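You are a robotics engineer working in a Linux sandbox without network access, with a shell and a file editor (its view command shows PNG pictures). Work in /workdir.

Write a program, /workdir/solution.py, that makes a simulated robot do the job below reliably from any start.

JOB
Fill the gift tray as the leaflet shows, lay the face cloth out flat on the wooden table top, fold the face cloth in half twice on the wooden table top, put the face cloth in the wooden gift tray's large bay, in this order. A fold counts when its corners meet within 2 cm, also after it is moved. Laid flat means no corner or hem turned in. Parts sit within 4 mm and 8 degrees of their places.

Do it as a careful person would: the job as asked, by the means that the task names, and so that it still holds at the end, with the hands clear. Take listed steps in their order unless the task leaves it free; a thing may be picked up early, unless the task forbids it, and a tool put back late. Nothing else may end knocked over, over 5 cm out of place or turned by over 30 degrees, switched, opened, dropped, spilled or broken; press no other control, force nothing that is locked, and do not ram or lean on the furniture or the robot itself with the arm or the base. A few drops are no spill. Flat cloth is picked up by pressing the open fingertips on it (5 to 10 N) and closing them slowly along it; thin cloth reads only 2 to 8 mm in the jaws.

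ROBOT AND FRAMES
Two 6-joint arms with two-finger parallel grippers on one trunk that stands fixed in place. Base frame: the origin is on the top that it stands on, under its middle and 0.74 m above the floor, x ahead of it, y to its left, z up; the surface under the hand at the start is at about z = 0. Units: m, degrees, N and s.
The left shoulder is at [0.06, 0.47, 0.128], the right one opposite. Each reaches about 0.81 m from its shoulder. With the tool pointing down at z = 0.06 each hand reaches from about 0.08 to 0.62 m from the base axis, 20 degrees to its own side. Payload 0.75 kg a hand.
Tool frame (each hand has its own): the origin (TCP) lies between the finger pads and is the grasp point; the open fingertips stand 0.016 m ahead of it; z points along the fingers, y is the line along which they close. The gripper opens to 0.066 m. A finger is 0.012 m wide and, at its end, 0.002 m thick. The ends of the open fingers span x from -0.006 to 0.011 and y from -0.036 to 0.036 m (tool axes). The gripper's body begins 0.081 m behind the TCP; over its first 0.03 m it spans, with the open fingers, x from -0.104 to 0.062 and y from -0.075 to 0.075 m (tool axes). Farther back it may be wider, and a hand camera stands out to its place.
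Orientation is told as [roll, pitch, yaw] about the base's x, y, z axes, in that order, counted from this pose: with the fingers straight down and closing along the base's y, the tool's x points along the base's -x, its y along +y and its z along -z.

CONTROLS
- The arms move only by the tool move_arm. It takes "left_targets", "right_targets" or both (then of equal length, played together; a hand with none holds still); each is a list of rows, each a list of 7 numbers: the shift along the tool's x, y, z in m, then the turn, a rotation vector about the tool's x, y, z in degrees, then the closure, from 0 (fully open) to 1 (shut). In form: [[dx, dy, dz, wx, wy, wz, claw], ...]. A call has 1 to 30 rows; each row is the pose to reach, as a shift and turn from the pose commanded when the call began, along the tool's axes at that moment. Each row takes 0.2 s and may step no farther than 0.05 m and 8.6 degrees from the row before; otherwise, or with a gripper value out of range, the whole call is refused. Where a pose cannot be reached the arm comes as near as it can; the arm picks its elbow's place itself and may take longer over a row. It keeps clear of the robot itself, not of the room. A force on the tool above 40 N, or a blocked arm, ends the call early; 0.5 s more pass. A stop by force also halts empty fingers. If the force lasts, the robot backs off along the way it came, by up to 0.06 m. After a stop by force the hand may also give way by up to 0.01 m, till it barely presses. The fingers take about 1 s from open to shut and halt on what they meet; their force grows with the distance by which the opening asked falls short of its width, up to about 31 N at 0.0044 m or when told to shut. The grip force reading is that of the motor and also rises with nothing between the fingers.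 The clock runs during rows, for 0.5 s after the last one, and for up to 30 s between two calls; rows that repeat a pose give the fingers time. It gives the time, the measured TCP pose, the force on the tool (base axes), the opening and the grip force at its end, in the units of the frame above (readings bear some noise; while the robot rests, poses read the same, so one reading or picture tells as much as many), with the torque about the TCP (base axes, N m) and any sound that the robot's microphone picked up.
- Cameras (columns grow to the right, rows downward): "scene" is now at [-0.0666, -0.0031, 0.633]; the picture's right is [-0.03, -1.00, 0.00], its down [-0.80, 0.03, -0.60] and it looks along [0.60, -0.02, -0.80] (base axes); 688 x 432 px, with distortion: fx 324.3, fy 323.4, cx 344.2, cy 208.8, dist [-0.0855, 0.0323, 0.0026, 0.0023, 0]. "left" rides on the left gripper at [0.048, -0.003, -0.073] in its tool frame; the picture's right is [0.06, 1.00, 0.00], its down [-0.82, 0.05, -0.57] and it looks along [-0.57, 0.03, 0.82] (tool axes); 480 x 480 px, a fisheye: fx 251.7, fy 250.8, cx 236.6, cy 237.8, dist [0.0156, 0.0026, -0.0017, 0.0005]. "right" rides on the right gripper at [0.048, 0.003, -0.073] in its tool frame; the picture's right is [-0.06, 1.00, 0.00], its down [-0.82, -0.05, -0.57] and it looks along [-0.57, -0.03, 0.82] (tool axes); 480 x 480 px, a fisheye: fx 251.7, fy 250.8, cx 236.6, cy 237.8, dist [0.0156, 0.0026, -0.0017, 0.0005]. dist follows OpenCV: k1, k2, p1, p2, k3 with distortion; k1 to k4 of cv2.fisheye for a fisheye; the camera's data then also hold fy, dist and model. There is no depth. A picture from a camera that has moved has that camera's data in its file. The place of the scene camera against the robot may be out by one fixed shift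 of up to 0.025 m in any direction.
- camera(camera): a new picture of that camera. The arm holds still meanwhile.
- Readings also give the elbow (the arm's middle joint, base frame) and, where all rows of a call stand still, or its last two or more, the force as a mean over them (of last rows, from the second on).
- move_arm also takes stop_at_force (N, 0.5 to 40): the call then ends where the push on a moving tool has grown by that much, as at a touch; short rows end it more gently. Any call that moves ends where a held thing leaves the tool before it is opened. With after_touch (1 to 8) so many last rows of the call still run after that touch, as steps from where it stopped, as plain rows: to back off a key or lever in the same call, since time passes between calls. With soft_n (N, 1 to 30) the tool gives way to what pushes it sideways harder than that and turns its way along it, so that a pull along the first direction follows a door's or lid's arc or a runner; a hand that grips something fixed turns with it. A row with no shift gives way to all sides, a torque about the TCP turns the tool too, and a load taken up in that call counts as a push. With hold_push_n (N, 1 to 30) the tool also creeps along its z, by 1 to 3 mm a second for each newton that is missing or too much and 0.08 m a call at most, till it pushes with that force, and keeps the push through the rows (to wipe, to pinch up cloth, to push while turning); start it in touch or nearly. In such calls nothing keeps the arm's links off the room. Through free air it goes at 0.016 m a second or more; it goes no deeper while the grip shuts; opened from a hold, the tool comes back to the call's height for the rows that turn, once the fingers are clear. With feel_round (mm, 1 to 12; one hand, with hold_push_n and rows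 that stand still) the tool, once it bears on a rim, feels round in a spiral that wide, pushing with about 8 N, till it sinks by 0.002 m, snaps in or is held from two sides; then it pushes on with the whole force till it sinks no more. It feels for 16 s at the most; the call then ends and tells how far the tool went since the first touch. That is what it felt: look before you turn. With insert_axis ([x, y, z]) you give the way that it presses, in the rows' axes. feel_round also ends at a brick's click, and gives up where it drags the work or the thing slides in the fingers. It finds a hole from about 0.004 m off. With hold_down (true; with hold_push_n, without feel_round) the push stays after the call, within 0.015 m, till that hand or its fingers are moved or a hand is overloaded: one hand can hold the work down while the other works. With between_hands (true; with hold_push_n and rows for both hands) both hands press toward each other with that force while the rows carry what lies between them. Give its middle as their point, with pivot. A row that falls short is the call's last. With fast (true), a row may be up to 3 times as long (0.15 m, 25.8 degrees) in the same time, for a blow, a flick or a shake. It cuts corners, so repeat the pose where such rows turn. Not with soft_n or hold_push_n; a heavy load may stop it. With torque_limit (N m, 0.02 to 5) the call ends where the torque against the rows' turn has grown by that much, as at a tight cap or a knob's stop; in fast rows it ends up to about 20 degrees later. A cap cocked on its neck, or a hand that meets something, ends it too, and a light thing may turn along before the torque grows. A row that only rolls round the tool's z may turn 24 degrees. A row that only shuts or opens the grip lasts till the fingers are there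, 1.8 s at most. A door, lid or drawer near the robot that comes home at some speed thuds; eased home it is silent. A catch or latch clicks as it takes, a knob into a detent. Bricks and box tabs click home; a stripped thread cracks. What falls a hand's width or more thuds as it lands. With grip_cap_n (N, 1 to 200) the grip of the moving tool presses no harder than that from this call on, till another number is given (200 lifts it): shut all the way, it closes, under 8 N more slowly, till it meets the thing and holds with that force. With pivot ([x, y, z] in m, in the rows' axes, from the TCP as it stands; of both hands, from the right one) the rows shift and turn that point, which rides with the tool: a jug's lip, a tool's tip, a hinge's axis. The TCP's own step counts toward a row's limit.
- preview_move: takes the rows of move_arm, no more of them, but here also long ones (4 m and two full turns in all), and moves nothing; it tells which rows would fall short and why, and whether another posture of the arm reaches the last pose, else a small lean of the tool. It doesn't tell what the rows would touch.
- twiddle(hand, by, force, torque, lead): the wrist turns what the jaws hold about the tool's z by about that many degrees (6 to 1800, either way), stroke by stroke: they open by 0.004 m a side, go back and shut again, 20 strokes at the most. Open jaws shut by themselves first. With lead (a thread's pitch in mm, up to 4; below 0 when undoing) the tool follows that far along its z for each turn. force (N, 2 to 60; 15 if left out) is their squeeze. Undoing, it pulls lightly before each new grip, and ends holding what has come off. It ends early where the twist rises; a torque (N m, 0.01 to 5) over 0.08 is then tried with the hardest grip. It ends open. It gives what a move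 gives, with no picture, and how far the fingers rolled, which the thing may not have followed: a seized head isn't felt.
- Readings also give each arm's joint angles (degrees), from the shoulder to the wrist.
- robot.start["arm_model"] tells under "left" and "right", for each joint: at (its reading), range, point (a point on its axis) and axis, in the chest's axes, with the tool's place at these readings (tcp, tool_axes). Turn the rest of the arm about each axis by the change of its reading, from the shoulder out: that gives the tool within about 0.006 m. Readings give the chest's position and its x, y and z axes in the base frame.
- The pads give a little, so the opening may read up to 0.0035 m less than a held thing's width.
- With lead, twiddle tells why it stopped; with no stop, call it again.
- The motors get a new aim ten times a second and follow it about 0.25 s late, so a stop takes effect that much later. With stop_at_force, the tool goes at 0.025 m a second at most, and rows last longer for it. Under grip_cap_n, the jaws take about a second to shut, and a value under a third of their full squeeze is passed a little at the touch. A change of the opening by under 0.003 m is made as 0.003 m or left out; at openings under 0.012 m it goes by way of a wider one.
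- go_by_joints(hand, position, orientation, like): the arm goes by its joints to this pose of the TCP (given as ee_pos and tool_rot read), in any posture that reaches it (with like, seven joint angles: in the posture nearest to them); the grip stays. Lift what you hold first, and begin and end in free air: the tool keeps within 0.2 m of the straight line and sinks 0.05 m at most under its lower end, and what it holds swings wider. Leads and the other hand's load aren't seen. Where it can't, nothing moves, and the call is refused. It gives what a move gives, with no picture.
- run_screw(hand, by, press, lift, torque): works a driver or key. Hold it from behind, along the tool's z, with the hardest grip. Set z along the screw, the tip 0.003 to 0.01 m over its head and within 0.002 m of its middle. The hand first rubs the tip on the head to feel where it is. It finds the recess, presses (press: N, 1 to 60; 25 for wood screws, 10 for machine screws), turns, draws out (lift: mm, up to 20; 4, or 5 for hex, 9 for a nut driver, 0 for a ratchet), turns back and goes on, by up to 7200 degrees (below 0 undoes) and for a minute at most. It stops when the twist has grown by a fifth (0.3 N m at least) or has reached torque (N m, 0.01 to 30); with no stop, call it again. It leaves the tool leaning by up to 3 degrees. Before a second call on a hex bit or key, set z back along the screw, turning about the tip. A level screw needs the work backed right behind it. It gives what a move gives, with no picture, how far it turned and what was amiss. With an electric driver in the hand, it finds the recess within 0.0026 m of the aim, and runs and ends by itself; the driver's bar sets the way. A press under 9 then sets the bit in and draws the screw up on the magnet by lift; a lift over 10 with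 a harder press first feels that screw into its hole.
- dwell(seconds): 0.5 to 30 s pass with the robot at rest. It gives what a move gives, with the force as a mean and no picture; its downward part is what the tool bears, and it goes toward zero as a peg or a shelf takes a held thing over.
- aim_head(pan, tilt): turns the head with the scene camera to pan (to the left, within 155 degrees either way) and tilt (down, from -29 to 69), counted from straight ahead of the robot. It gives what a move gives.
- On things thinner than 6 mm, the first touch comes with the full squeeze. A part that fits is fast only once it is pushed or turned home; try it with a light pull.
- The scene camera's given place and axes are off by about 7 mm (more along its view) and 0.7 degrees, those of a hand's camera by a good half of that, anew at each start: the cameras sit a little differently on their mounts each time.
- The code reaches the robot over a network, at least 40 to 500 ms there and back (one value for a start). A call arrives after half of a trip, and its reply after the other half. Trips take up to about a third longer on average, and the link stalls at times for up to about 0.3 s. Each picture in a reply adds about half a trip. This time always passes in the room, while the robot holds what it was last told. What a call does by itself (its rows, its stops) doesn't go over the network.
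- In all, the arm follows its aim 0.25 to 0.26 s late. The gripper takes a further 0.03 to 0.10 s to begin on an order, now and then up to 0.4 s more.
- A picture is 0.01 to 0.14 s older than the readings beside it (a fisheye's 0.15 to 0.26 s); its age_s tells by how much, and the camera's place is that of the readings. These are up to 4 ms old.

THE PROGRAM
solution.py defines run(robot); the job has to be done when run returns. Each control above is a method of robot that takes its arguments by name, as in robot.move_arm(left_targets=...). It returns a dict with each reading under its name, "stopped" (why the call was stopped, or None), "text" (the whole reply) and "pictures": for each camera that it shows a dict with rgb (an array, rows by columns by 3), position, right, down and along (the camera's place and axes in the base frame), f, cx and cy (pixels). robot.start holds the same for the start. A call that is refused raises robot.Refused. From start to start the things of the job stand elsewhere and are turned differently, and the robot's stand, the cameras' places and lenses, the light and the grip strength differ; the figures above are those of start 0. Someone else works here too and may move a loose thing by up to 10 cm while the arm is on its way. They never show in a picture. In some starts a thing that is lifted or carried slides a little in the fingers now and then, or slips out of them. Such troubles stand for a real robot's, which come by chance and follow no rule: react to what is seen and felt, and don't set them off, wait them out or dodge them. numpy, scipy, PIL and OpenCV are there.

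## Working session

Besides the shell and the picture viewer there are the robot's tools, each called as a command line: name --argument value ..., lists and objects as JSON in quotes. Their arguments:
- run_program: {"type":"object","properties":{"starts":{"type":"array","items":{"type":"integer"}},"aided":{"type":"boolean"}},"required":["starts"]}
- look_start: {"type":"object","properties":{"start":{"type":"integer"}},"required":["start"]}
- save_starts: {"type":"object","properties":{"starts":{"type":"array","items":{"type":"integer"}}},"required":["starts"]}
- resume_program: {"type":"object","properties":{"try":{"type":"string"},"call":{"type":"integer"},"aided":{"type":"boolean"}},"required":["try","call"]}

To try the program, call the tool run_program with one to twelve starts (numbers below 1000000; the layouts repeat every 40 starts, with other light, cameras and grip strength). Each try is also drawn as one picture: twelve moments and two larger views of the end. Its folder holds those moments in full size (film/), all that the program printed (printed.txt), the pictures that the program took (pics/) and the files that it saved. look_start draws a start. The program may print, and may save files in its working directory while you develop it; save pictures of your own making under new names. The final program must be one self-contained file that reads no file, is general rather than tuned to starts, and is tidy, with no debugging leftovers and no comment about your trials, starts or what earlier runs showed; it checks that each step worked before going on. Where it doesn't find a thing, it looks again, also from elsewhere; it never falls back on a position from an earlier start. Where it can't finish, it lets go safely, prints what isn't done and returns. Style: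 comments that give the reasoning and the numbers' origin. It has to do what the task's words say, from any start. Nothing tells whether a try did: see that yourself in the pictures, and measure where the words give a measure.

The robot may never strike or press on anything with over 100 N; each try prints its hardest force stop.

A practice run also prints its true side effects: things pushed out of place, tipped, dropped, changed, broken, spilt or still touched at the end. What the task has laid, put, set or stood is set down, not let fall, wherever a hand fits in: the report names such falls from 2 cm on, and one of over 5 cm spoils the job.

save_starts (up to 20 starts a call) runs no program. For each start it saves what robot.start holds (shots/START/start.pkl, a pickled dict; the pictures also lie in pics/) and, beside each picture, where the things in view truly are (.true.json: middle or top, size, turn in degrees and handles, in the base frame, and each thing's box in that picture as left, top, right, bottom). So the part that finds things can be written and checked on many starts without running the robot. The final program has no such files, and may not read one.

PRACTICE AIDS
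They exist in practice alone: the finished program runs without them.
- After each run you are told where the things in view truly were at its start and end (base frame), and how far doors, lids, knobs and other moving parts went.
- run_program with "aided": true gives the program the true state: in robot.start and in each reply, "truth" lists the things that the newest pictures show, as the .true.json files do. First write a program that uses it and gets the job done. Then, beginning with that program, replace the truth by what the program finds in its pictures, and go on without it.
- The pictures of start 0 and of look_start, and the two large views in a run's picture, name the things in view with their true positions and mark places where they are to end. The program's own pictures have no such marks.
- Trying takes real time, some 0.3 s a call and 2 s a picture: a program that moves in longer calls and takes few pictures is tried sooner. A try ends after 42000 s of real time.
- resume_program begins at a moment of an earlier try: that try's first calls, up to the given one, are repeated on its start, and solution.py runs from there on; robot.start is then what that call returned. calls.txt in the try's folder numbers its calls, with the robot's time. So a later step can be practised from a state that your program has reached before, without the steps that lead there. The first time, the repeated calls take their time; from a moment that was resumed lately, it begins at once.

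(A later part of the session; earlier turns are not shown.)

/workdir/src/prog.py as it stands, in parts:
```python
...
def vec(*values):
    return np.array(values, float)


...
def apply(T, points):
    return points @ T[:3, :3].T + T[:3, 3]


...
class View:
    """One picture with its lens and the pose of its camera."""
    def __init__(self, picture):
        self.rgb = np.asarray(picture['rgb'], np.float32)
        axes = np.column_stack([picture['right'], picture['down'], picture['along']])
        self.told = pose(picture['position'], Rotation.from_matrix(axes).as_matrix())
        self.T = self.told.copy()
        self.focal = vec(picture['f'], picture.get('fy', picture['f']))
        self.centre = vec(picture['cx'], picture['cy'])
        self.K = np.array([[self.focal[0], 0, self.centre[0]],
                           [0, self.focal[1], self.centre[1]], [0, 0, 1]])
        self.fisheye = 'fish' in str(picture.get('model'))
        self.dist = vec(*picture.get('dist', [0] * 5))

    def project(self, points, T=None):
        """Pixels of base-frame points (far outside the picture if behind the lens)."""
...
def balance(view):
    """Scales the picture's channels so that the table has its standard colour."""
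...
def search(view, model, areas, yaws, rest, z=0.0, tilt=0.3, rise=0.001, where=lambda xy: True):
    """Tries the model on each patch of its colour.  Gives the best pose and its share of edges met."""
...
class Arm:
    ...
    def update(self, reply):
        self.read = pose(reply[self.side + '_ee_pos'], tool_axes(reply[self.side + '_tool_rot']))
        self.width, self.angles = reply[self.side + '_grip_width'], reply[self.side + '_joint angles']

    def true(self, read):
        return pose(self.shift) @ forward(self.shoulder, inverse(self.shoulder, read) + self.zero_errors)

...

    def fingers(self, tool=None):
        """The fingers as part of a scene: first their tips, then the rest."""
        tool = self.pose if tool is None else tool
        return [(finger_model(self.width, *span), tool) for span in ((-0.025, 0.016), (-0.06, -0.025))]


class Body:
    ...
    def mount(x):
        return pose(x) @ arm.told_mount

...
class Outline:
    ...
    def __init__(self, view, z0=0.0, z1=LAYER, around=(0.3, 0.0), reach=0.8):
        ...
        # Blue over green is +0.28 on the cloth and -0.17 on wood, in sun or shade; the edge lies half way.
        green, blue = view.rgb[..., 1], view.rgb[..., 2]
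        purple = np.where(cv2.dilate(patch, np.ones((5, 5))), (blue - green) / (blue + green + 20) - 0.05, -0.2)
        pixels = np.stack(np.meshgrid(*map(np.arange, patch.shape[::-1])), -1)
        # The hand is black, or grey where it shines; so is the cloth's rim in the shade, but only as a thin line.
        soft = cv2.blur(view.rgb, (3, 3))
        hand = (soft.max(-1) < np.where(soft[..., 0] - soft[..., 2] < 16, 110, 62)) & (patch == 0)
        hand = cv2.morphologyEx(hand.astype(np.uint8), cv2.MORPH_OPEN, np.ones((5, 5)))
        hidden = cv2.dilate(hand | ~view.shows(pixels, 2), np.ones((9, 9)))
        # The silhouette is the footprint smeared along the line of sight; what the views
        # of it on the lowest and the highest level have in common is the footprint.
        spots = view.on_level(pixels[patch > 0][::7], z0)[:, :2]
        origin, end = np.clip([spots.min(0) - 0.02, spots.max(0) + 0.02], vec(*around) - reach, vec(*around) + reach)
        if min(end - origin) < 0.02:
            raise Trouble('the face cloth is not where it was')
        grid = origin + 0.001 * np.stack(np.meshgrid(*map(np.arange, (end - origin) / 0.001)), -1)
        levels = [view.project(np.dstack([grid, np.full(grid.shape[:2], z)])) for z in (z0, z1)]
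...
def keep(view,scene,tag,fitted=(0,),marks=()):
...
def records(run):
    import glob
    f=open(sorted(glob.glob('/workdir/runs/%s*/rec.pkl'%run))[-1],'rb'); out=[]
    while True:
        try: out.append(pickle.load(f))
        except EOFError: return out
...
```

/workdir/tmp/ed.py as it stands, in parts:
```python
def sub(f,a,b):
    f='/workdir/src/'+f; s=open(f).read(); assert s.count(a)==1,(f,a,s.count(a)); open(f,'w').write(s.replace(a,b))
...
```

View /workdir/tmp/m.png

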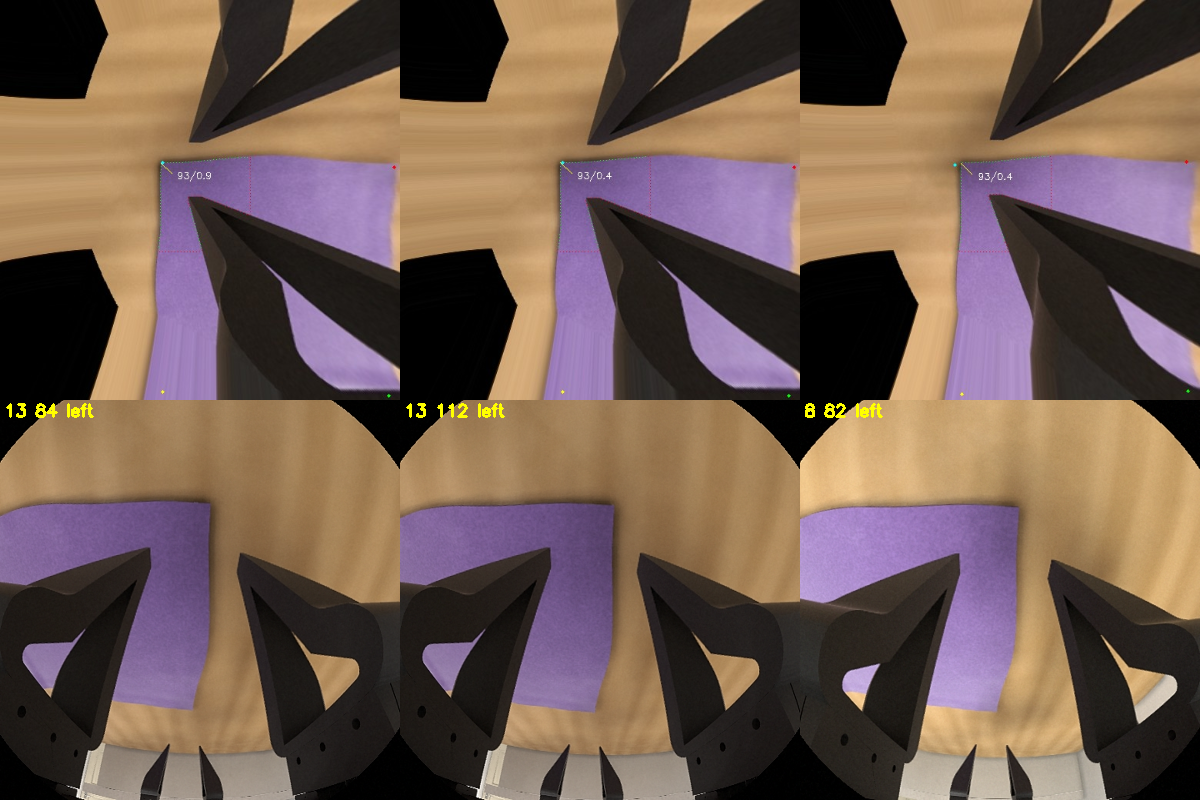

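```bash
cd /workdir && cat src/b_fit.py src/c_things.py
```

```text
from a_geom import *
# ----------------------------------------------------------------------------
# Fitting solid models to a picture.  A model's edges are projected, the colour
# step that each should show is predicted by casting a ray on either side of
# it, and the pose is moved till the predicted steps lie on the seen ones.
# ----------------------------------------------------------------------------
WOOD = vec(185, 146, 100)       # the table top; every picture is balanced to this colour
HAZE = 10                       # added before taking a hue, so that the noise of near-black has none
SIDE_SHADE = 0.62               # upright faces get about this share of the light on level ones


class Solid:
    """A convex block between two level outlines (counter-clockwise), maybe with holes."""

    def __init__(self, foot, z0, z1, colour, top=None, holes=()):
        top = foot if top is None else top
        self.low = np.column_stack([foot, np.full(len(foot), z0)])
        self.high = np.column_stack([top, np.full(len(top), z1)])
        sides = unit(np.cross(np.roll(self.low, -1, 0) - self.low, self.high - self.low))
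        self.normals = np.vstack([sides, UP, -UP])
        self.levels = np.r_[np.sum(sides * self.low, 1), z1, -z0]
        self.colour, self.holes = vec(*colour), holes

    def span(self, origin, dirs):
        """Where rays enter and leave the block, and the faces there."""
        slope = dirs @ self.normals.T
        t = (self.levels - self.normals @ origin) / np.where(np.abs(slope) < 1e-9, 1e-9, slope)
        t_in, t_out = np.where(slope < 0, t, -9), np.where(slope >= 0, t, 9)
        return t_in.max(1), t_out.min(1), t_in.argmax(1), t_out.argmin(1)

    def hit(self, origin, dirs):
        """Range to the block along each ray (inf for a miss) and the upward part of the face hit."""
        t_in, t_out, face, _ = self.span(origin, dirs)
        up = self.normals[face, 2]
        for hole in self.holes:
            h_in, h_out, _, h_face = hole.span(origin, dirs)
            through = (h_in < t_in + 1e-6) & (h_out > t_in)
            t_in, up = np.where(through, h_out, t_in), np.where(through, -hole.normals[h_face, 2], up)
        return np.where((t_in < t_out - 1e-6) & (t_in > 0), t_in, np.inf), up

    def gaps(self, points):
        """About how far each point is outside the block; its holes are open at the top."""
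        gaps = (points @ self.normals.T - self.levels).max(1)
        for hole in self.holes:
            gaps = np.maximum(gaps, -np.delete(points @ hole.normals.T - hole.levels, -2, 1).max(1))
        return gaps

    def edges(self):
        pairs = [(ring, np.roll(ring, -1, 0)) for ring in (self.low, self.high)] + [(self.low, self.high)]
        own = np.concatenate([np.stack(pair, 1) for pair in pairs])
        return np.concatenate([own] + [hole.edges() for hole in self.holes])


def rectangle(x0, x1, y0, y1):
    return vec([x0, y0], [x1, y0], [x1, y1], [x0, y1])


def centred(size_x, size_y, x=0.0, y=0.0):
    return rectangle(x - size_x / 2, x + size_x / 2, y - size_y / 2, y + size_y / 2)


def circle(radius, x=0.0, y=0.0):
    return np.array([radius * toward(a) + (x, y) for a in range(0, 360, 10)])


class Model:
    """Solids in one frame, with points spread along their edges.

    It is recognised by the patch of colour that passes the test `own`; that patch lies
    within `radius` of the point `pivot`.
    """

    def __init__(self, solids, spacing=0.003, own=None, pivot=(0, 0, 0), radius=0.1):
        self.solids, self.own, self.pivot, self.radius = solids, own, vec(*pivot), radius
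        points, tangents = [], []
        for a, b in np.concatenate([s.edges() for s in solids]):
            n = max(1, round(np.linalg.norm(b - a) / spacing))
            points.append(a + (np.arange(n)[:, None] + 0.5) / n * (b - a))
            tangents.append(np.tile(unit(b - a), (n, 1)))
        self.points, self.tangents = np.concatenate(points), np.concatenate(tangents)


def balance(view):
    """Scales the picture's channels so that the table has its standard colour."""
    h, w = view.rgb.shape[:2]
    pixels = np.mgrid[8:w:8, 8:h:8].reshape(2, -1).T
    pixels = pixels[view.shows(pixels)]
    spots = view.on_level(pixels, 0.0)
    colours = view.rgb[pixels[:, 1], pixels[:, 0]] + 1
    red, blue = np.log(colours[:, 0] / colours[:, 1]), np.log(colours[:, 2] / colours[:, 1])
    wood = (spots[:, 0] < 0.8) & (red > 0.1) & (red < 0.4) & (blue < -0.22) & (colours[:, 1] > 60)
    if wood.sum() > 40:
        view.rgb = view.rgb * (WOOD / np.median(colours[wood], 0)).astype(np.float32)
    return view


def render(view, scene, pixels):
    """Expected colour (zero where unknown) and range at the pixels for a scene of (model, pose) pairs."""
    dirs = view.rays(pixels)
    ranges, colours = np.full(len(dirs), np.inf), np.zeros((len(dirs), 3))
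    for model, T in scene:
        origin, local = (view.T[:3, 3] - T[:3, 3]) @ T[:3, :3], dirs @ T[:3, :3]
        for solid in model.solids:
            t, up = solid.hit(origin, local)
            nearer = t < ranges - 1e-5
            ranges[nearer] = t[nearer]
            colours[nearer] = solid.colour * np.where(up[nearer, None] > 0.9, 1.0, SIDE_SHADE)
    return colours, ranges


def looks(rgb):
    """Hue and a little of the brightness: shadows change the latter, so it counts less."""
    return np.concatenate([unit(rgb + HAZE), 0.12 * np.log(rgb.sum(-1, keepdims=True) + 3 * HAZE)], -1)


def visible_edges(view, scene):
    """The edge points of the scene's first model that should show as a clean step.

    Gives them with their pixels, normals in the picture, and the looks of both sides;
    the first side is always a known surface, the second is nan if it is not.
    """
    model, T = scene[0]
    points = apply(T, model.points)
    pixels = view.project(points)
    along = view.project(points + 0.001 * model.tangents @ T[:3, :3].T) - pixels
    distance = np.linalg.norm(points - view.T[:3, 3], axis=1)
    # Edges that point nearly at the camera have no clear direction in the picture.
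    keep = view.shows(pixels, 6) & (np.linalg.norm(along, axis=1) * distance > 0.0003 * view.focal[0])
    points, pixels, distance = model.points[keep], pixels[keep], distance[keep]
    normal = unit(along[keep])[:, ::-1] * (1, -1)
    colours, ranges = render(view, scene, np.concatenate([pixels + k * normal for k in (-0.1, 0.1, -1.5, 1.5)]))
    sides, ranges = looks(colours).reshape(4, -1, 4), ranges.reshape(4, -1)
    step, beyond = sides[1] - sides[0], np.abs(sides[:2] - sides[2:]).max(0)
    # No second step may lie within the blur's width; beside a step in hue, one in shade does no harm.
    in_hue = np.linalg.norm(step[:, :3], axis=1) > 0.05
    alone = (beyond[:, :3].max(1) < 0.025) & (in_hue | (beyond[:, 3] < 0.01))
    keep = (np.abs(ranges[:2].min(0) - distance) < 0.0015) & (np.linalg.norm(step, axis=1) > 0.03) & alone
    sides = np.where(colours.reshape(4, -1, 3)[:2].any(-1, keepdims=True), sides[:2], np.nan)
    flip = np.isnan(sides[0, :, :1])
    normal, sides = np.where(flip, -normal, normal), np.where(flip, sides[::-1], sides)
    return points[keep], pixels[keep], normal[keep], sides[0, keep], sides[1, keep]


def find_edges(view, scene, reach):
    """Looks up to `reach` pixels across each visible edge point for the step that it should make.

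    Gives the model's points, their normals, the pixels found (nan for none) and weights.
    """
    points, pixels, normal, first, second = visible_edges(view, scene)
    if not len(points):
        return points, normal, pixels, np.zeros(0)
    ks = np.arange(-reach - 2.5, reach + 2.6, 0.5)
    line = pixels[:, None] + ks[:, None] * normal[:, None]
    along = normal[:, None, ::-1] * (1, -1)
    profile = np.mean([view.sample(line + k * along) for k in (-1.5, 0, 1.5)], 0)
    # Steps are peaks of the colour's change, its grey part turned down.
    change = profile[:, 6:-2] - profile[:, 2:-6]
    change = np.linalg.norm(change - 0.6 * change.mean(-1, keepdims=True), axis=-1)
    peak = (change[:, 1:-1] >= change[:, :-2]) & (change[:, 1:-1] > change[:, 2:])
    ks, seen = ks[5:-5], looks(profile)
    before, after, first, second = seen[:, 1:-9], seen[:, 9:-1], first[:, None], second[:, None]
    # Of several steps the best is the one that goes the expected way between the expected colours.
    # Against an unknown background any step away from the thing's own colour will do.
    off_before = np.linalg.norm(before - first, axis=-1)
    known = np.sum((after - before) * (second - first), -1) / np.sum((second - first) ** 2, -1)
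    unknown = (np.linalg.norm(after - first, axis=-1) - off_before) / 0.1
    off_after = np.linalg.norm(after - second, axis=-1)
    score = np.clip(np.where(np.isnan(known), unknown, known), 0, 1) * peak * np.exp(
        -((off_before + np.where(np.isnan(known), off_before, off_after)) / 0.3) ** 2 - 0.5 * (ks / (reach + 1)) ** 2)
    best, rows = score.argmax(1), np.arange(len(score))
    a, b, c = (change[rows, best + k] for k in range(3))
    found = pixels + (ks[best] + 0.25 * (a - c) / np.minimum(a - 2 * b + c, -1e-6))[:, None] * normal
    found[score[rows, best] < 0.15] = np.nan
    return points, normal, found, np.minimum(b / 25, 1) * np.sqrt(score[rows, best])


def fit(views, arrange, spread, reaches, start=0.0):
    """Finds the parameters x for which arrange(x), a (camera pose, scene) for each view, matches the pictures.

    The edges of each scene's first entry are used, sought within each of `reaches` in turn.
    x is drawn toward zero with the standard deviations `spread`.  Gives x, and for each
    view the share and number of the visible edge points that are met within a pixel.
    """
    spread = np.asarray(spread, float)
    z = start / spread
    for reach in reaches:
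        edges = []
        for view, (camera, scene) in zip(views, arrange(z * spread)):
            view.T = camera
            edges.append(find_edges(view, scene, reach))
        # Neighbouring points err alike, so no picture counts for more than 150 of them.
        weight = np.concatenate([w * np.sqrt(150 / max(len(w), 150)) for _, _, _, w in edges])

        def gaps(z):
            return [np.sum((view.project(apply(scene[0][1], points), camera) - found) * normal, 1)
                    for view, (camera, scene), (points, normal, found, _) in zip(views, arrange(z * spread), edges)]

        def residuals(z):       # Cauchy's loss: a wrong edge far off pulls little
            g, scale = np.nan_to_num(np.concatenate(gaps(z))), reach / 4
            return np.r_[weight * np.sign(g) * scale * np.sqrt(np.log1p((g / scale) ** 2)), 0.5 * z]

        z = least_squares(residuals, z, method='lm', max_nfev=10 * (len(z) + 1)).x
    for view, (camera, _) in zip(views, arrange(z * spread)):
        view.T = camera
    met = [np.abs(np.nan_to_num(g, nan=9)) < 1 for g in gaps(z)]
    return z * spread, [(m.sum() / max(len(m), 1), int(m.sum())) for m in met]


def fit_pose(view, model, T, rest, shift, tilt, spin, reaches=(8, 5, 3, 2)):
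    """The model's pose near T, with the share and number of its edge points that are met.

    shift (m), tilt and spin (degrees) say how far off T may be; `rest` is the rest of the scene.
    """
    camera, pivot, back = view.T, pose(model.pivot), pose(-model.pivot)

    def placed(x):
        return nudged(T @ pivot, x) @ back

    x, [met] = fit([view], lambda x: [(camera, [(model, placed(x))] + rest)],
                   [*np.broadcast_to(shift, 3), tilt, tilt, spin], reaches)
    return (placed(x), *met)


def match(view, model, poses, rest, reach):
    """Coarse search: draws the model in each pose and slides the patch of its own colour
    `reach` pixels around.  The poses share one pivot.  Gives them slid home, the best first."""
    pivot = apply(poses[0], model.pivot)
    middle = view.project(pivot)
    half = model.radius * view.focal[0] / np.linalg.norm(pivot - view.T[:3, 3])
    cell = max(1.0, half / 24)

    def grid(cells):
        return middle + cell * np.stack(np.meshgrid(*[np.arange(-cells, cells + 1)] * 2), -1)

    n, m = int(half / cell), int(reach / cell) + 1

    def drawn(scene, cells):
        colours, _ = render(view, scene, grid(cells).reshape(-1, 2))
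        return model.own(*tints(colours)).reshape(2 * cells + 1, -1).astype(np.float32)

    seen = view.sample(grid(n + m), cv2.GaussianBlur(view.mask(model.own).astype(np.float32), (0, 0), 0.4 * cell))
    seen *= 1 - cv2.dilate(drawn(rest, n + m), np.ones((3, 3)))     # known things of a like colour
    results = []
    for T in poses:
        patch = cv2.GaussianBlur(drawn([(model, T)], n), (0, 0), 0.6)
        _, score, _, place = cv2.minMaxLoc(cv2.matchTemplate(seen, patch - 0.3 * cv2.dilate(
            patch, np.ones((7, 7))), cv2.TM_CCORR))
        moved = view.on_level(middle + cell * (vec(*place) - m), pivot[2])[0]
        results.append((-score / np.sqrt(patch.sum() + 1), pose(moved - pivot) @ T))
    return [T for _, T in sorted(results, key=lambda r: r[0])]


def blobs(view, mask, z, smallest, largest):
    """The outlines (n x 2, on the level z) of the mask's patches within an area range, largest first."""
    mask = cv2.morphologyEx(cv2.morphologyEx(mask, cv2.MORPH_CLOSE, np.ones((3, 3))), cv2.MORPH_OPEN, np.ones((3, 3)))
    found = []
    for contour in cv2.findContours(mask, cv2.RETR_EXTERNAL, cv2.CHAIN_APPROX_NONE)[0]:
        if len(contour) > 12:
            outline = view.on_level(contour[:, 0], z)[:, :2].astype(np.float32)
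            if smallest < cv2.contourArea(outline) < largest:
                found.append(outline)
    return sorted(found, key=cv2.contourArea, reverse=True)


class Skin:
    """A block's surface as points 5 mm apart, each with the colour test that it should pass.

    Matching these to several pictures is coarser than fitting edges, but needs no first guess
    of the attitude, so it finds a thing that has tumbled.  Points count from the block's middle.
    """

    def __init__(self, solid, tests, is_second=lambda x, y, z: x != x, shiny=False):
        self.middle = (solid.low.mean(0) + solid.high.mean(0)) / 2
        grid = 0.005 * (np.mgrid[-10:10, -10:10, -10:10].reshape(3, -1).T + 0.5)
        heights = (grid + self.middle) @ solid.normals.T - solid.levels
        shell = np.abs(heights.max(1)) < 0.0025
        self.normals = solid.normals[heights.argmax(1)][shell]
        self.points = grid[shell] - heights.max(1)[shell, None] * self.normals
        self.tests, self.kinds, self.shiny = tests, is_second(*self.points.T).astype(int), shiny

    def evidence(self, view, scene):
        """Half-size maps: for each test +1 where it passes, -1 where it fails and 0 where that tells
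        nothing (in the dark, or on a known thing of that colour); last the range to the known scene."""
        pixels = np.mgrid[:view.rgb.shape[1]:2, :view.rgb.shape[0]:2].T
        colours, ranges = render(view, scene, pixels.reshape(-1, 2))
        lit = view.shows(pixels) & (view.rgb[::2, ::2].max(-1) > 45)
        layers = []
        for test in self.tests:
            known = test(*tints(colours)).reshape(lit.shape).astype(np.uint8)
            layer = np.where(view.mask(test)[::2, ::2], 1.0 - cv2.dilate(known, np.ones((3, 3))), -1.0 * lit)
            layers.append(cv2.GaussianBlur(layer, (0, 0), 0.7))
        return np.dstack(layers + [np.minimum(ranges, 9).reshape(lit.shape)]).astype(np.float32)

    def score(self, views, maps, places, turns):
        """For each pose, the sum of the evidence over the points that show, and the sum's upper limit."""
        R = turns.as_matrix().transpose(0, 2, 1)
        points, normals = self.points @ R + places[:, None], self.normals @ R
        total, limit = 0, 1e-9
        for view, image in zip(views, maps):
            sight = points - view.T[:3, 3]
            distance = np.linalg.norm(sight, axis=-1)
            facing = -np.sum(sight * normals, -1) / distance
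            seen = view.sample(view.project(points) / 2, image)
            weight = np.maximum(facing, 0) * (distance < seen[..., -1] + 0.003) * (distance.mean() / distance) ** 2
            if self.shiny:      # bare metal looks grey only where it mirrors the room, not the table
                weight *= (self.kinds > 0) | (sight[..., 2] / distance + 2 * facing * normals[..., 2] > 0.15)
            total += np.sum(weight * seen[:, np.arange(len(self.kinds)), self.kinds], 1)
            limit += weight.sum(1)
        return total, limit

    def locate(self, views, scenes, around):
        """The best pose near the first view's ray to `around`, and how well it agrees (-1 to 1).

        Of many random poses the better ones climb on, each by the best of twelve shrinking random steps.
        """
        maps = [self.evidence(view, scene) for view, scene in zip(views, scenes)]
        random = np.random.RandomState(0)
        ray = around - views[0].T[:3, 3]
        places = around + 0.033 * random.uniform(-1, 1, (3000, 3)) @ vec([1, 0, 0], [0, 1, 0], ray / ray[2])
        turns = Rotation.from_quat(random.normal(size=(3000, 4)))
        for k, count in enumerate(np.geomspace(80, 4, 28).astype(int)):
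            total, limit = self.score(views, maps, places, turns)
            best = total.reshape(-1, 12).argmax(1) + np.arange(0, len(total), 12)
            best = np.repeat(best[np.argsort(-total[best])[:count]], 12)
            step = random.normal(0, 0.89 ** k, (len(best), 6))
            step[::12] = 0
            places, turns = places[best] + 0.008 * step[:, :3], Rotation.from_rotvec(0.35 * step[:, 3:]) * turns[best]
        T = pose(places[0], turns[0].as_matrix())
        flipped = T @ pose(np.zeros(3), turn([180, 0, 0]))
        T = max(T, flipped, key=lambda T: sum(self.print_shown(*pair, T) for pair in zip(views, scenes)))
        return T @ pose(-self.middle), total[best[0]] / max(limit[best[0]], 0.3 * len(self.points))

    def print_shown(self, view, scene, T):
        """How well a close view shows the middle of the top face; negative if that is plain.

        Print or slats make the brightness vary by a tenth or more within 3 mm, a plain face by a fiftieth.
        """
        patch = 0.001 * np.mgrid[-12:13, -9:10].T
        points = apply(T, np.insert(patch, 2, self.points[:, 2].max(), -1))
        pixels, sight = view.project(points), points.mean((0, 1)) - view.T[:3, 3]
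        clear = np.mean(render(view, scene, pixels.reshape(-1, 2))[1] > np.linalg.norm(sight))
        light = np.log(view.sample(pixels)[..., 1] + HAZE)
        contrast = np.std(cv2.GaussianBlur(light, (0, 0), 0.6) - cv2.GaussianBlur(light, (0, 0), 3))
        if view.fisheye and -unit(sight) @ T[:3, 2] > 0.15: log('    print %.3f facing %.2f clear %.2f' % (contrast, -unit(sight) @ T[:3, 2], clear))  #dbg
        return view.fisheye * max(-unit(sight) @ T[:3, 2] - 0.15, 0) * clear ** 4 * np.clip(contrast / 0.035 - 1, -1, 1)
from b_fit import *
# ----------------------------------------------------------------------------
# The things of the job.  Sizes and colours (under balanced light) are those of
# the articles themselves, measured in close pictures.
# ----------------------------------------------------------------------------
PALE_WOOD, FELT_PINK = (205, 168, 112), (160, 88, 104)
BROWN, SOAP_PINK, PAPER = (128, 80, 50), (215, 135, 158), (210, 202, 195)
GREEN, SILVER, BLACK = (82, 122, 66), (175, 170, 165), (36, 33, 30)
MIRROR = (0, 0, 0)              # the tin's side shows its surroundings: no colour can be expected


def is_pink(red, blue, light):
    return (red > 0.33) & (blue > -0.08) & (blue < red - 0.1) & (light > 60)


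def is_rose(red, blue, light):      # the soap, also where a sheen makes it pale
    return (red > 0.2) & (blue > -0.12) & (blue < red - 0.05) & (light > 80)


def is_band(red, blue, light):      # the soap's paper band with its red print
    return is_rose(red, blue, light) | (red < 0.2) & (blue > -0.27) & (blue < red + 0.06) & (light > 80)


def is_brown(red, blue, light):     # redder than the table, or as pale with sheen but less yellow
    return (red > np.clip(0.02 - 0.85 * blue, 0.22, 0.37)) & (blue < -0.2) & (light > 40) & (light < 170)


def is_wood(red, blue, light):
    return (red > 0.1) & (red < 0.4) & (blue < -0.22) & (light > 75)


def is_green(red, blue, light):
    return (red < -0.1) & (blue < -0.12) & (light > 50)


def is_olive(red, blue, light):     # the green label, also when only the table's glow lights it
    return (red < 0.07) & (blue < -0.22) & (light > 35)


def is_grey(red, blue, light):
    return (red > -0.07) & (red < 0.13) & (blue > -0.2) & (blue < red + 0.08) & (light > 85)


def is_purple(red, blue, light):
    return (blue > 0.18) & (red > 0.03) & (blue > red + 0.04) & (light > 35)


# Tray frame: origin on the table under its middle, x along it toward the insert,
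# y from the round pocket toward the oblong one.
FLOOR, INSERT_TOP, WALL_TOP = 0.006, 0.016, 0.036
OBLONG_POCKET, ROUND_POCKET, LARGE_BAY = (0.100, 0.0363), (0.100, -0.056), (-0.047, 0.0)
BAY_SIZE = 0.194, 0.198
TRAY = Model([
    Solid(centred(0.300, 0.210), 0, WALL_TOP, PALE_WOOD,
          holes=[Solid(centred(0.288, 0.198), FLOOR, WALL_TOP, PALE_WOOD)]),
    Solid(rectangle(0.050, 0.056, -0.099, 0.099), FLOOR, 0.020, PALE_WOOD),
    Solid(rectangle(0.056, 0.144, -0.099, 0.099), FLOOR, INSERT_TOP, FELT_PINK,
          holes=[Solid(centred(0.058, 0.088, *OBLONG_POCKET), FLOOR, INSERT_TOP, FELT_PINK),
                 Solid(circle(0.024, *ROUND_POCKET), FLOOR, INSERT_TOP, FELT_PINK)]),
], spacing=0.004, own=is_pink, pivot=(0.100, 0, INSERT_TOP), radius=0.125)

# Part frames: origin under the middle, z out of the printed (or open) top, x across the width.
SLATS = 0.025                   # height of the dish's slats, on which the soap lies
DISH = Model([Solid(centred(0.0555, 0.085), 0.0047, 0.032, BROWN,
                    holes=[Solid(centred(0.046, 0.074), SLATS, 0.032, BROWN)])],
             own=is_brown, pivot=(0, 0, 0.028), radius=0.062)
SOAP = Model([Solid(centred(0.0426, 0.0705), 0, 0.0256, SOAP_PINK),
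              Solid(centred(0.043, 0.0287), 0, 0.0258, PAPER)], own=is_rose, pivot=(0, 0, 0.022), radius=0.054)
TIN = Model([Solid(circle(0.0225), 0, 0.0336, MIRROR), Solid(circle(0.0235), 0.0336, 0.0338, SILVER),
             Solid(circle(0.0201), 0.0338, 0.034, GREEN)], own=is_green, pivot=(0, 0, 0.034), radius=0.036)
SKINS = {DISH: Skin(DISH.solids[0], [is_brown]),
         SOAP: Skin(SOAP.solids[0], [is_rose, is_band], lambda x, y, z: np.abs(y) < 0.0143),
         TIN: Skin(TIN.solids[0], [is_grey, is_olive], lambda x, y, z: (z > 0.0165) & (np.hypot(x, y) < 0.02), True)}


def finger_model(width, z0, z1):
    """Both fingers between two depths in the tool frame.  They are wedges that meet at the tips."""
    def section(z, side):
        back = (0.016 - z) / 0.041
        ys = side * (width / 2 + vec(0.004 * back, 0.0017 + 0.0173 * back))
        return rectangle(-0.0019 - 0.0146 * back, 0.008 + 0.0083 * back, ys.min(), ys.max())

    return Model([Solid(section(z0, side), z0, z1, BLACK, top=section(z1, side)) for side in (1, -1)], 0.002)


def search(view, model, areas, yaws, rest, z=0.0, tilt=0.3, rise=0.001, where=lambda xy: True):
    """Tries the model on each patch of its colour.  Gives the best pose and its share of edges met."""
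    best = (None, 0.0, 0)
    patches = blobs(view, view.mask(model.own), z + model.pivot[2], *areas)
    for middle in list(filter(where, [vec(*cv2.minAreaRect(outline)[0]) for outline in patches]))[:6]:
        poses = [flat_pose(middle, z + model.pivot[2], yaw) @ pose(-model.pivot) for yaw in yaws]
        size = model.radius * view.focal[0] / np.linalg.norm(at(middle, z) - view.T[:3, 3])
        for T in match(view, model, poses, rest, 0.6 * size)[:2]:
            result = fit_pose(view, model, T, rest, (0.01, 0.01, rise), tilt, 8,
                              [r for r in (16, 10, 6) if r < size / 4] + [4, 3, 2])
            if result[1] * min(result[2], 40) > best[1] * min(best[2], 40):
                best = result
    return best[:2]
```

```bash
cd /workdir && cat src/e_cal.py
```

```text
from d_arm import *
# ----------------------------------------------------------------------------
# Calibration.  Fingers and cameras lie millimetres and degrees from where they
# are read, but the pockets leave little more than 1 mm a side.  The tray, whose
# shape is known, serves as the target for all three cameras.
# ----------------------------------------------------------------------------
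HEAD = dict(pan=8, tilt=55)     # shows the tray and the whole free table at once
REST = {'left': pose((0.31, 0.60, 0.24), down(0)), 'right': pose((0.33, -0.52, 0.26), down(0))}


def park(body, *arms):
    """Takes the hands up and aside, out of the head camera's way."""
    goals = {}
    for arm in [arm for arm in arms if arm.aim is not REST[arm.side]]:
        up = arm.aim.copy()
        up[2, 3] = max(up[2, 3], 0.14)
        goals[arm] = [(up if arm.reaches(up) else None, None), (REST[arm.side], None)]
    if goals:
        body.move(goals)
    for arm in goals:
        body.rejoin(arm, REST[arm.side])


def find_tray(view, rest=()):
    """The tray's pose by the view's camera pose; that may be well off, so the tray may come out tilted."""
    T, share = search(view, TRAY, (0.004, 0.03), range(0, 360, 10), list(rest), tilt=4, rise=0.015)
    return T if share > 0.4 else None


def levelled(T):
    return flat_pose(T[:2, 3], 0, yaw_of(T))


def find_mount(arm, view):
    """Where the camera sits on its hand, from where it sees the fingertips."""
    fingers = arm.fingers(view.tool)

    def mount(x):
        return pose(x) @ arm.told_mount

    x, [(share, _)] = fit([view], lambda x: [(view.tool @ mount(x), fingers)], [0.005] * 3, (30, 20, 12, 6, 3, 2))
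    log('mount', arm.side, mm(x), '%.2f' % share); keep(view, fingers, 'mount')  #dbg
    if share > 0.6:
        arm.mount = mount(x)
    view.T = view.tool @ arm.mount
    return share > 0.6


def solve_errors(body, tray, head, shots):
    """Fits the tray's pose, the head camera's and the arms' errors to the head's view and the hands' shots.

    Gives the tray's pose, or None if the pictures don't agree, as when it was moved between them.
    """
    mounts = {arm: arm.mount for arm in body.arms}
    views = [head] + [view for _, view in shots]
    fingers = [arm.fingers(np.eye(4)) for arm, _ in shots]
    # Tray: shift, turn.  Head: shift, turn.  Each arm: joint zeros, a shift, the camera's turn
    # about the fingertips and its remaining shift.
    spread = np.r_[0.03, 0.03, 2, [0.015] * 3, [0.7] * 3,
                   np.tile([1, 0.5, 0.5, 2.5, 2, 2] + [0.003] * 3 + [0.4] * 3 + [0.0004] * 3, 2)]

    def arrange(x):
        placed = (TRAY, nudged(tray, np.r_[x[:2], 0, 0, 0, x[2]]))
        for arm, e in zip(body.arms, x[9:].reshape(2, -1)):
            arm.zero_errors, arm.shift = e[:6], e[6:9]
            arm.mount = nudged(pose(FINGERTIP), np.r_[e[12:], e[9:12]]) @ pose(-FINGERTIP) @ mounts[arm]
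        tools = [arm.true(view.read) for arm, view in shots]
        return [(nudged(head.told, x[3:9]), [placed])] + [
            (tool @ arm.mount, [placed] + [(model, tool) for model, _ in own])
            for tool, (arm, _), own in zip(tools, shots, fingers)]

    # First bring the pink insert to where each picture shows it (to 3 pixels), then fit the edges.
    seen = [view.project(apply(match(view, TRAY, [tray], [], 45)[0], TRAY.pivot)) for view in views]

    def coarse(z):
        gaps = [view.project(apply(scene[0][1], TRAY.pivot), camera) - pixel
                for view, (camera, scene), pixel in zip(views, arrange(z * spread), seen)]
        return np.r_[np.ravel(gaps) / 3, z]

    start = least_squares(coarse, np.zeros(len(spread)), loss='soft_l1', max_nfev=15).x * spread
    x, met = fit(views, arrange, spread, (10, 6, 4, 2, 2), start)
    for i, (view, (_, scene)) in enumerate(zip(views, arrange(x))): keep(view, scene, 'cal%d' % i)  #dbg
    agreed = min(share for share, _ in met) > 0.45
    body.scene_pose, [(_, tray)] = arrange(x * agreed)[0]
    for arm in body.arms:
        arm.aim = arm.pose
        log('cal', arm.side, arm.zero_errors.round(1), mm(arm.shift), mmdeg(offset(arm.mount, arm.told_mount)))  #dbg
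    log('met', ' '.join('%.2f/%d' % m for m in met), 'tray', mm(tray[:2, 3]), '%.1f' % yaw_of(tray), 'head', mmdeg(x[3:9]))  #dbg
    return tray if agreed else None


def calibrate(body):
    """Finds the true poses of hands and cameras.  Gives the tray's pose."""
    left, right = body.arms
    park(body, left, right)
    for pan in (HEAD['pan'], HEAD['pan'], 35, -25):
        body.robot.aim_head(pan=pan, tilt=HEAD['tilt'])
        body.scene_pose = None
        tray = find_tray(body.look())
        if tray is None:
            continue
        tray = levelled(tray)
        x, y = apply(tray, TRAY.pivot / 2)[:2]
        # Views from several sides tell the joints' errors apart; the last ones are from where the cloth is folded.
        stations = {left: [((x - 0.02, y, 0.20), down(0)), ((x, y + 0.06, 0.17), down(-70)),
                           ((x - 0.03, y - 0.03, 0.15), down(0, 15)), ((x, y - 0.12, 0.17), down(60)),
                           ((0.26, 0.10, 0.16), down(70))],
                    right: [((0.36, -0.08, 0.24), down(95, 15, 95)), ((0.27, 0.04, 0.19), down(85, 10, 85)),
                            ((0.18, -0.04, 0.25), down(70, 10, 70))]}
        shots, mounted = [], set()
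        for arm in body.arms:
            for T in [pose(p, R) for p, R in stations[arm] if arm.reaches(pose(p, R))]:
                body.go(arm, T, opening=FULL_OPENING)
                shots.append((arm, body.look(arm)))
                if arm not in mounted and find_mount(*shots[-1]):
                    mounted.add(arm)
            park(body, arm)
        body.robot.aim_head(**HEAD)
        tray = solve_errors(body, tray, body.look(), shots) if len(mounted) == 2 else None
        if tray is not None:
            return tray
    raise Trouble('the gift tray was not found')
```

```bash
cd /workdir/tmp && python3 - <<'E'
from ed import *
import re
sub('a_geom.py',"        self.dist = vec(*picture.get('dist', [0] * 5))\n","        self.dist = vec(*picture.get('dist', [0] * 5))\n        self.fingers = []       # those of the hand that carries the camera, as part of a scene\n")
sub('d_arm.py',"            view.T = view.tool @ arm.mount\n","            view.T, view.fingers = view.tool @ arm.mount, arm.fingers(view.tool)\n")
sub('d_arm.py','''    def fingers(self, tool=None):
        """The fingers as part of a scene: first their tips, then the rest."""
        tool = self.pose if tool is None else tool
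''','''    def fingers(self, tool):
        """The fingers as part of a scene: first their tips, then the rest."""
''')
for f in ('f_parts.py','h_cloth.py'):
    s=open('../src/'+f).read(); s=re.sub(r'(self\.)?arm\.fingers\((view|views\[-1\])\.tool\)',r'\2.fingers',s); open('../src/'+f,'w').write(s)
sub('e_cal.py','''    fingers = arm.fingers(view.tool)

''','')
sub('e_cal.py',"mount(x), fingers)]","mount(x), view.fingers)]")
sub('e_cal.py',"keep(view, fingers,","keep(view, view.fingers,")
sub('e_cal.py',"    fingers = [arm.fingers(np.eye(4)) for arm, _ in shots]\n","")
sub('e_cal.py',"""for model, _ in own])
            for tool, (arm, _), own in zip(tools, shots, fingers)]""","""for model, _ in view.fingers])
            for tool, (arm, view) in zip(tools, shots)]""")
sub('g_outline.py','''        hidden = cv2.dilate(hand''','''        for model, T in view.fingers:       # a finger can also mirror the table
            for solid in model.solids:
                vertices = view.project(apply(T, np.vstack([solid.low, solid.high])))
                cv2.fillConvexPoly(hand, cv2.convexHull(vertices.astype(np.int32)), 1)
        hidden = cv2.dilate(hand''')
E
cd .. && python3 build.py dev tmp/main_cloth.py && grep -n "fingers(" src/[a-i]_*.py; cat tmp/t4.py; cat > tmp/ag.py <<'E'
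import sys,glob; sys.path.insert(0,'/workdir/src')
from prog import *
import prog; prog.log=lambda *a:None
def view_of(body,R,i):
    n=R[i][1]['camera']; v=View(R[i][2]['pictures'][n])
    if n=='scene': v.T=body.scene_pose
    else:
        arm=getattr(body,n); j=i
        while n+'_grip_width' not in R[j][2]: j-=1
        arm.update(R[j][2]); v.read=v.told@np.linalg.inv(arm.told_mount); v.tool=arm.true(v.read); v.T=v.tool@arm.mount; v.fingers=arm.fingers(v.tool)
    return balance(v)
if __name__=='__main__':
  ims=[]
  for spec in sys.argv[1:]:
    run,i=spec.split(':'); R=records(run+'/'); body=pickle.load(open('/workdir/runs/%s/cp_cal.pkl'%run,'rb'))[1][0]; v=view_of(body,R,int(i))
    im=np.clip(255*(v.rgb/255)**.6,0,255).astype(np.uint8)[:,:,::-1].copy()
    for m,T in v.fingers:
        for s in m.solids: cv2.polylines(im,[cv2.convexHull(v.project(apply(T,np.vstack([s.low,s.high]))).astype(np.int32))],True,(0,255,0))
    ims.append(im)
  cv2.imwrite('/workdir/tmp/m.png',np.hstack(ims))
E
sed -i "s#/workdir/runs/%s\*/rec.pkl'%run#/workdir/runs/%s/rec.pkl'%(run if run.endswith('/') else run+'*')#" src/dbgtools.py; python3 build.py dev tmp/main_cloth.py; python3 tmp/ag.py 080_start13:84 080_start8:82
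```

```text
src/d_arm.py:112:    def fingers(self, tool):
src/d_arm.py:273:            view.T, view.fingers = view.tool @ arm.mount, arm.fingers(view.tool)
src/h_cloth.py:318:        self.filler.track_tray(outline.view, arm.fingers())
import sys; sys.path.insert(0,'/workdir/tmp')
from cr import *
ims=[]
for run,calls in (('070_start20',[-1]),('070_start21',[-2,-3,-4,-5,-7]),('070_start24',[-1]),('070_start14',[-2])):
    d='/workdir/runs/'+run; R=recs(d); body=pickle.load(open(d+'/cp_cal.pkl','rb'))[1][0]
    ks=sorted(int(f.split('/k')[-1].split('_')[0]) for t in ('left','right','bay') for f in glob.glob(d+'/k*_%s.jpg'%t))
    for c in calls:
        n=ks[c]; s=R[n][1]['camera']; arm=getattr(body,s); v=View(R[n][2]['pictures'][s]); v.read=v.told@np.linalg.inv(arm.told_mount); v.tool=arm.true(v.read); v.T=v.tool@arm.mount; v=balance(v)
        o=Outline(v,0.012,0.012,v.tool[:2,3],0.16); im=np.clip(v.rgb,0,255).astype(np.uint8)[:,:,::-1].copy()
        for p,k in zip(v.project(np.insert(o.points,2,0.012,1)),o.clear): cv2.circle(im,tuple(int(x) for x in p),1,(0,255,0) if k else (0,0,255),-1)
        ims.append(cv2.resize(im,(280,280),interpolation=cv2.INTER_AREA))
cv2.imwrite('/workdir/tmp/m.png',np.vstack([np.hstack(ims[:4]),np.hstack(ims[4:])]))
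```

View /workdir/tmp/m.png

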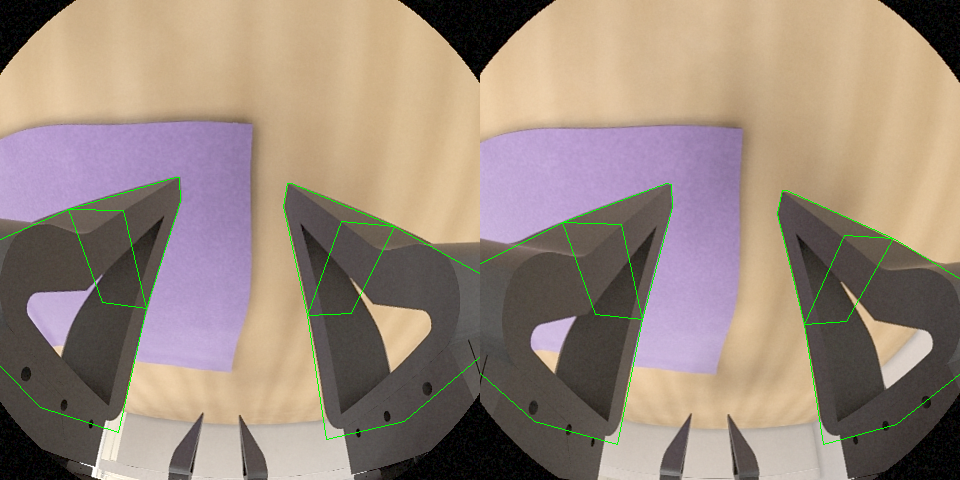

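```bash
cd /workdir && cat > tmp/w2.py <<'E'
import sys,re,glob,numpy as np,ast
rows=[]
for run in sys.argv[1:]:
  for d in sorted(glob.glob('/workdir/runs/%s*/log.txt'%run)):
    L=open(d).read().split('\n')
    for i,l in enumerate(L):
        if 'fold2 held' in l:
            w=float(re.search(r' w (\S+)',L[i-1])[1])*1000; p=[x for x in L[:i] if 'pinched' in x][-1]; la=[x for x in L[:i] if 'landed' in x][-1]
            r=[x for x in L[i:] if 'REL step2' in x][0]; r1=[x for x in L[:i] if 'REL step1' in x][-1]
            C=np.array(ast.literal_eval(re.search(r'(\[\[.*?\]\])',r)[1])); C1=np.array(ast.literal_eval(re.search(r'(\[\[.*?\]\])',r1)[1]))
            rows.append((w,d.split('/')[-2][:3]+'/'+d.split('start')[1].split('/')[0],p.split(' w ')[1].split()[0],C[:,1].tolist(),'c0-c2 %d'%(C[0,1]-C[2,1]),C[:,0].tolist(),'z',C[:2,2].tolist(),r.split('top')[1].split()[0],re.search(r'\[.*?\]',la)[0]))
for r in sorted(rows): print('%.1f'%r[0],*r[1:])
E
python3 tmp/w2.py 070 080
```

```text
6.3 070/35 0.0069 [6, 18, 11] c0-c2 -5 [11, 5, -6] z [17, 11] 0.045 [-0.2 2.8 7.0]
6.9 080/15 0.0069 [0, 8, 6] c0-c2 -6 [2, 1, -4] z [21, 11] 0.041 [2.2 2.1 7.0]
7.0 070/11 0.0078 [7, 14, 11] c0-c2 -4 [8, -3, -5] z [20, 12] 0.045 [2.6 4.7 6.0]
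7.4 070/2 0.0078 [-70, 8, 9] c0-c2 -79 [-2, -3, -4] z [39, 12] 0.051 [-0.1 2.3 6.6]
7.4 080/16 0.0076 [3, 16, 10] c0-c2 -7 [9, 2, -4] z [21, 10] 0.046 [0.3 3.6 5.9]
7.6 070/5 0.0076 [2, 14, 5] c0-c2 -3 [-1, -1, -3] z [17, 11] 0.043 [1.3 1.7 5.8]
7.7 080/18 0.0080 [-2, 6, 9] c0-c2 -11 [-2, -4, -5] z [20, 12] 0.043 [0.6 2.6 6.8]
7.8 070/14 0.0080 [-1, 11, 5] c0-c2 -6 [0, 19, 0] z [21, 10] 0.046 [1.1 1.7 5.9]
7.8 070/6 0.0085 [1, 14, 8] c0-c2 -7 [1, -2, -4] z [19, 14] 0.042 [1.6 1.4 6.4]
7.8 080/20 0.0078 [12, 20, 14] c0-c2 -2 [11, 2, -2] z [19, 9] 0.045 [-0.1 0.3 6.6]
7.9 080/1 0.0124 [-13, 4, 9] c0-c2 -22 [5, 2, -3] z [21, 12] 0.043 [0.3 1.4 5.7]
7.9 080/19 0.0130 [-6, 11, 9] c0-c2 -15 [2, -2, -4] z [21, 13] 0.043 [-1.0 1.1 5.6]
8.0 080/13 0.0125 [-10, 4, 8] c0-c2 -18 [-1, 1, -4] z [22, 12] 0.042 [-1.0 2.4 4.9]
8.1 080/8 0.0129 [-10, 4, 4] c0-c2 -14 [3, 2, -4] z [20, 15] 0.043 [0.6 1.6 5.6]
8.2 080/21 0.0125 [-12, 2, 6] c0-c2 -18 [-1, -1, -3] z [21, 14] 0.043 [-0.2 1.2 7.1]
8.3 070/24 0.0085 [0, 13, 7] c0-c2 -7 [0, 1, -6] z [18, 10] 0.042 [3.0 3.0 6.6]
8.3 070/9 0.0137 [-15, 3, 5] c0-c2 -20 [-1, -3, -9] z [19, 13] 0.043 [1.7 1.2 5.9]
8.4 080/22 0.0086 [3, 15, 9] c0-c2 -6 [0, -2, -4] z [20, 14] 0.043 [0.1 -0.4 5.8]
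8.7 080/4 0.0107 [-15, 12, 4] c0-c2 -19 [-11, 2, -5] z [18, 7] 0.042 [-0.5 0.3 5.7]
8.8 070/17 0.0094 [0, 12, 8] c0-c2 -8 [-2, -7, -8] z [19, 12] 0.044 [0.5 0.8 6.7]
8.8 070/26 0.0091 [-2, 10, 8] c0-c2 -10 [-4, -6, -4] z [22, 14] 0.041 [1.8 2.3 5.3]
9.0 080/10 0.0090 [0, 11, 11] c0-c2 -11 [2, 0, -4] z [20, 14] 0.042 [0.5 1.8 5.9]
9.4 070/21 0.0096 [4, 15, 8] c0-c2 -4 [0, -6, -5] z [19, 11] 0.043 [0.9 1.0 6.6]
```

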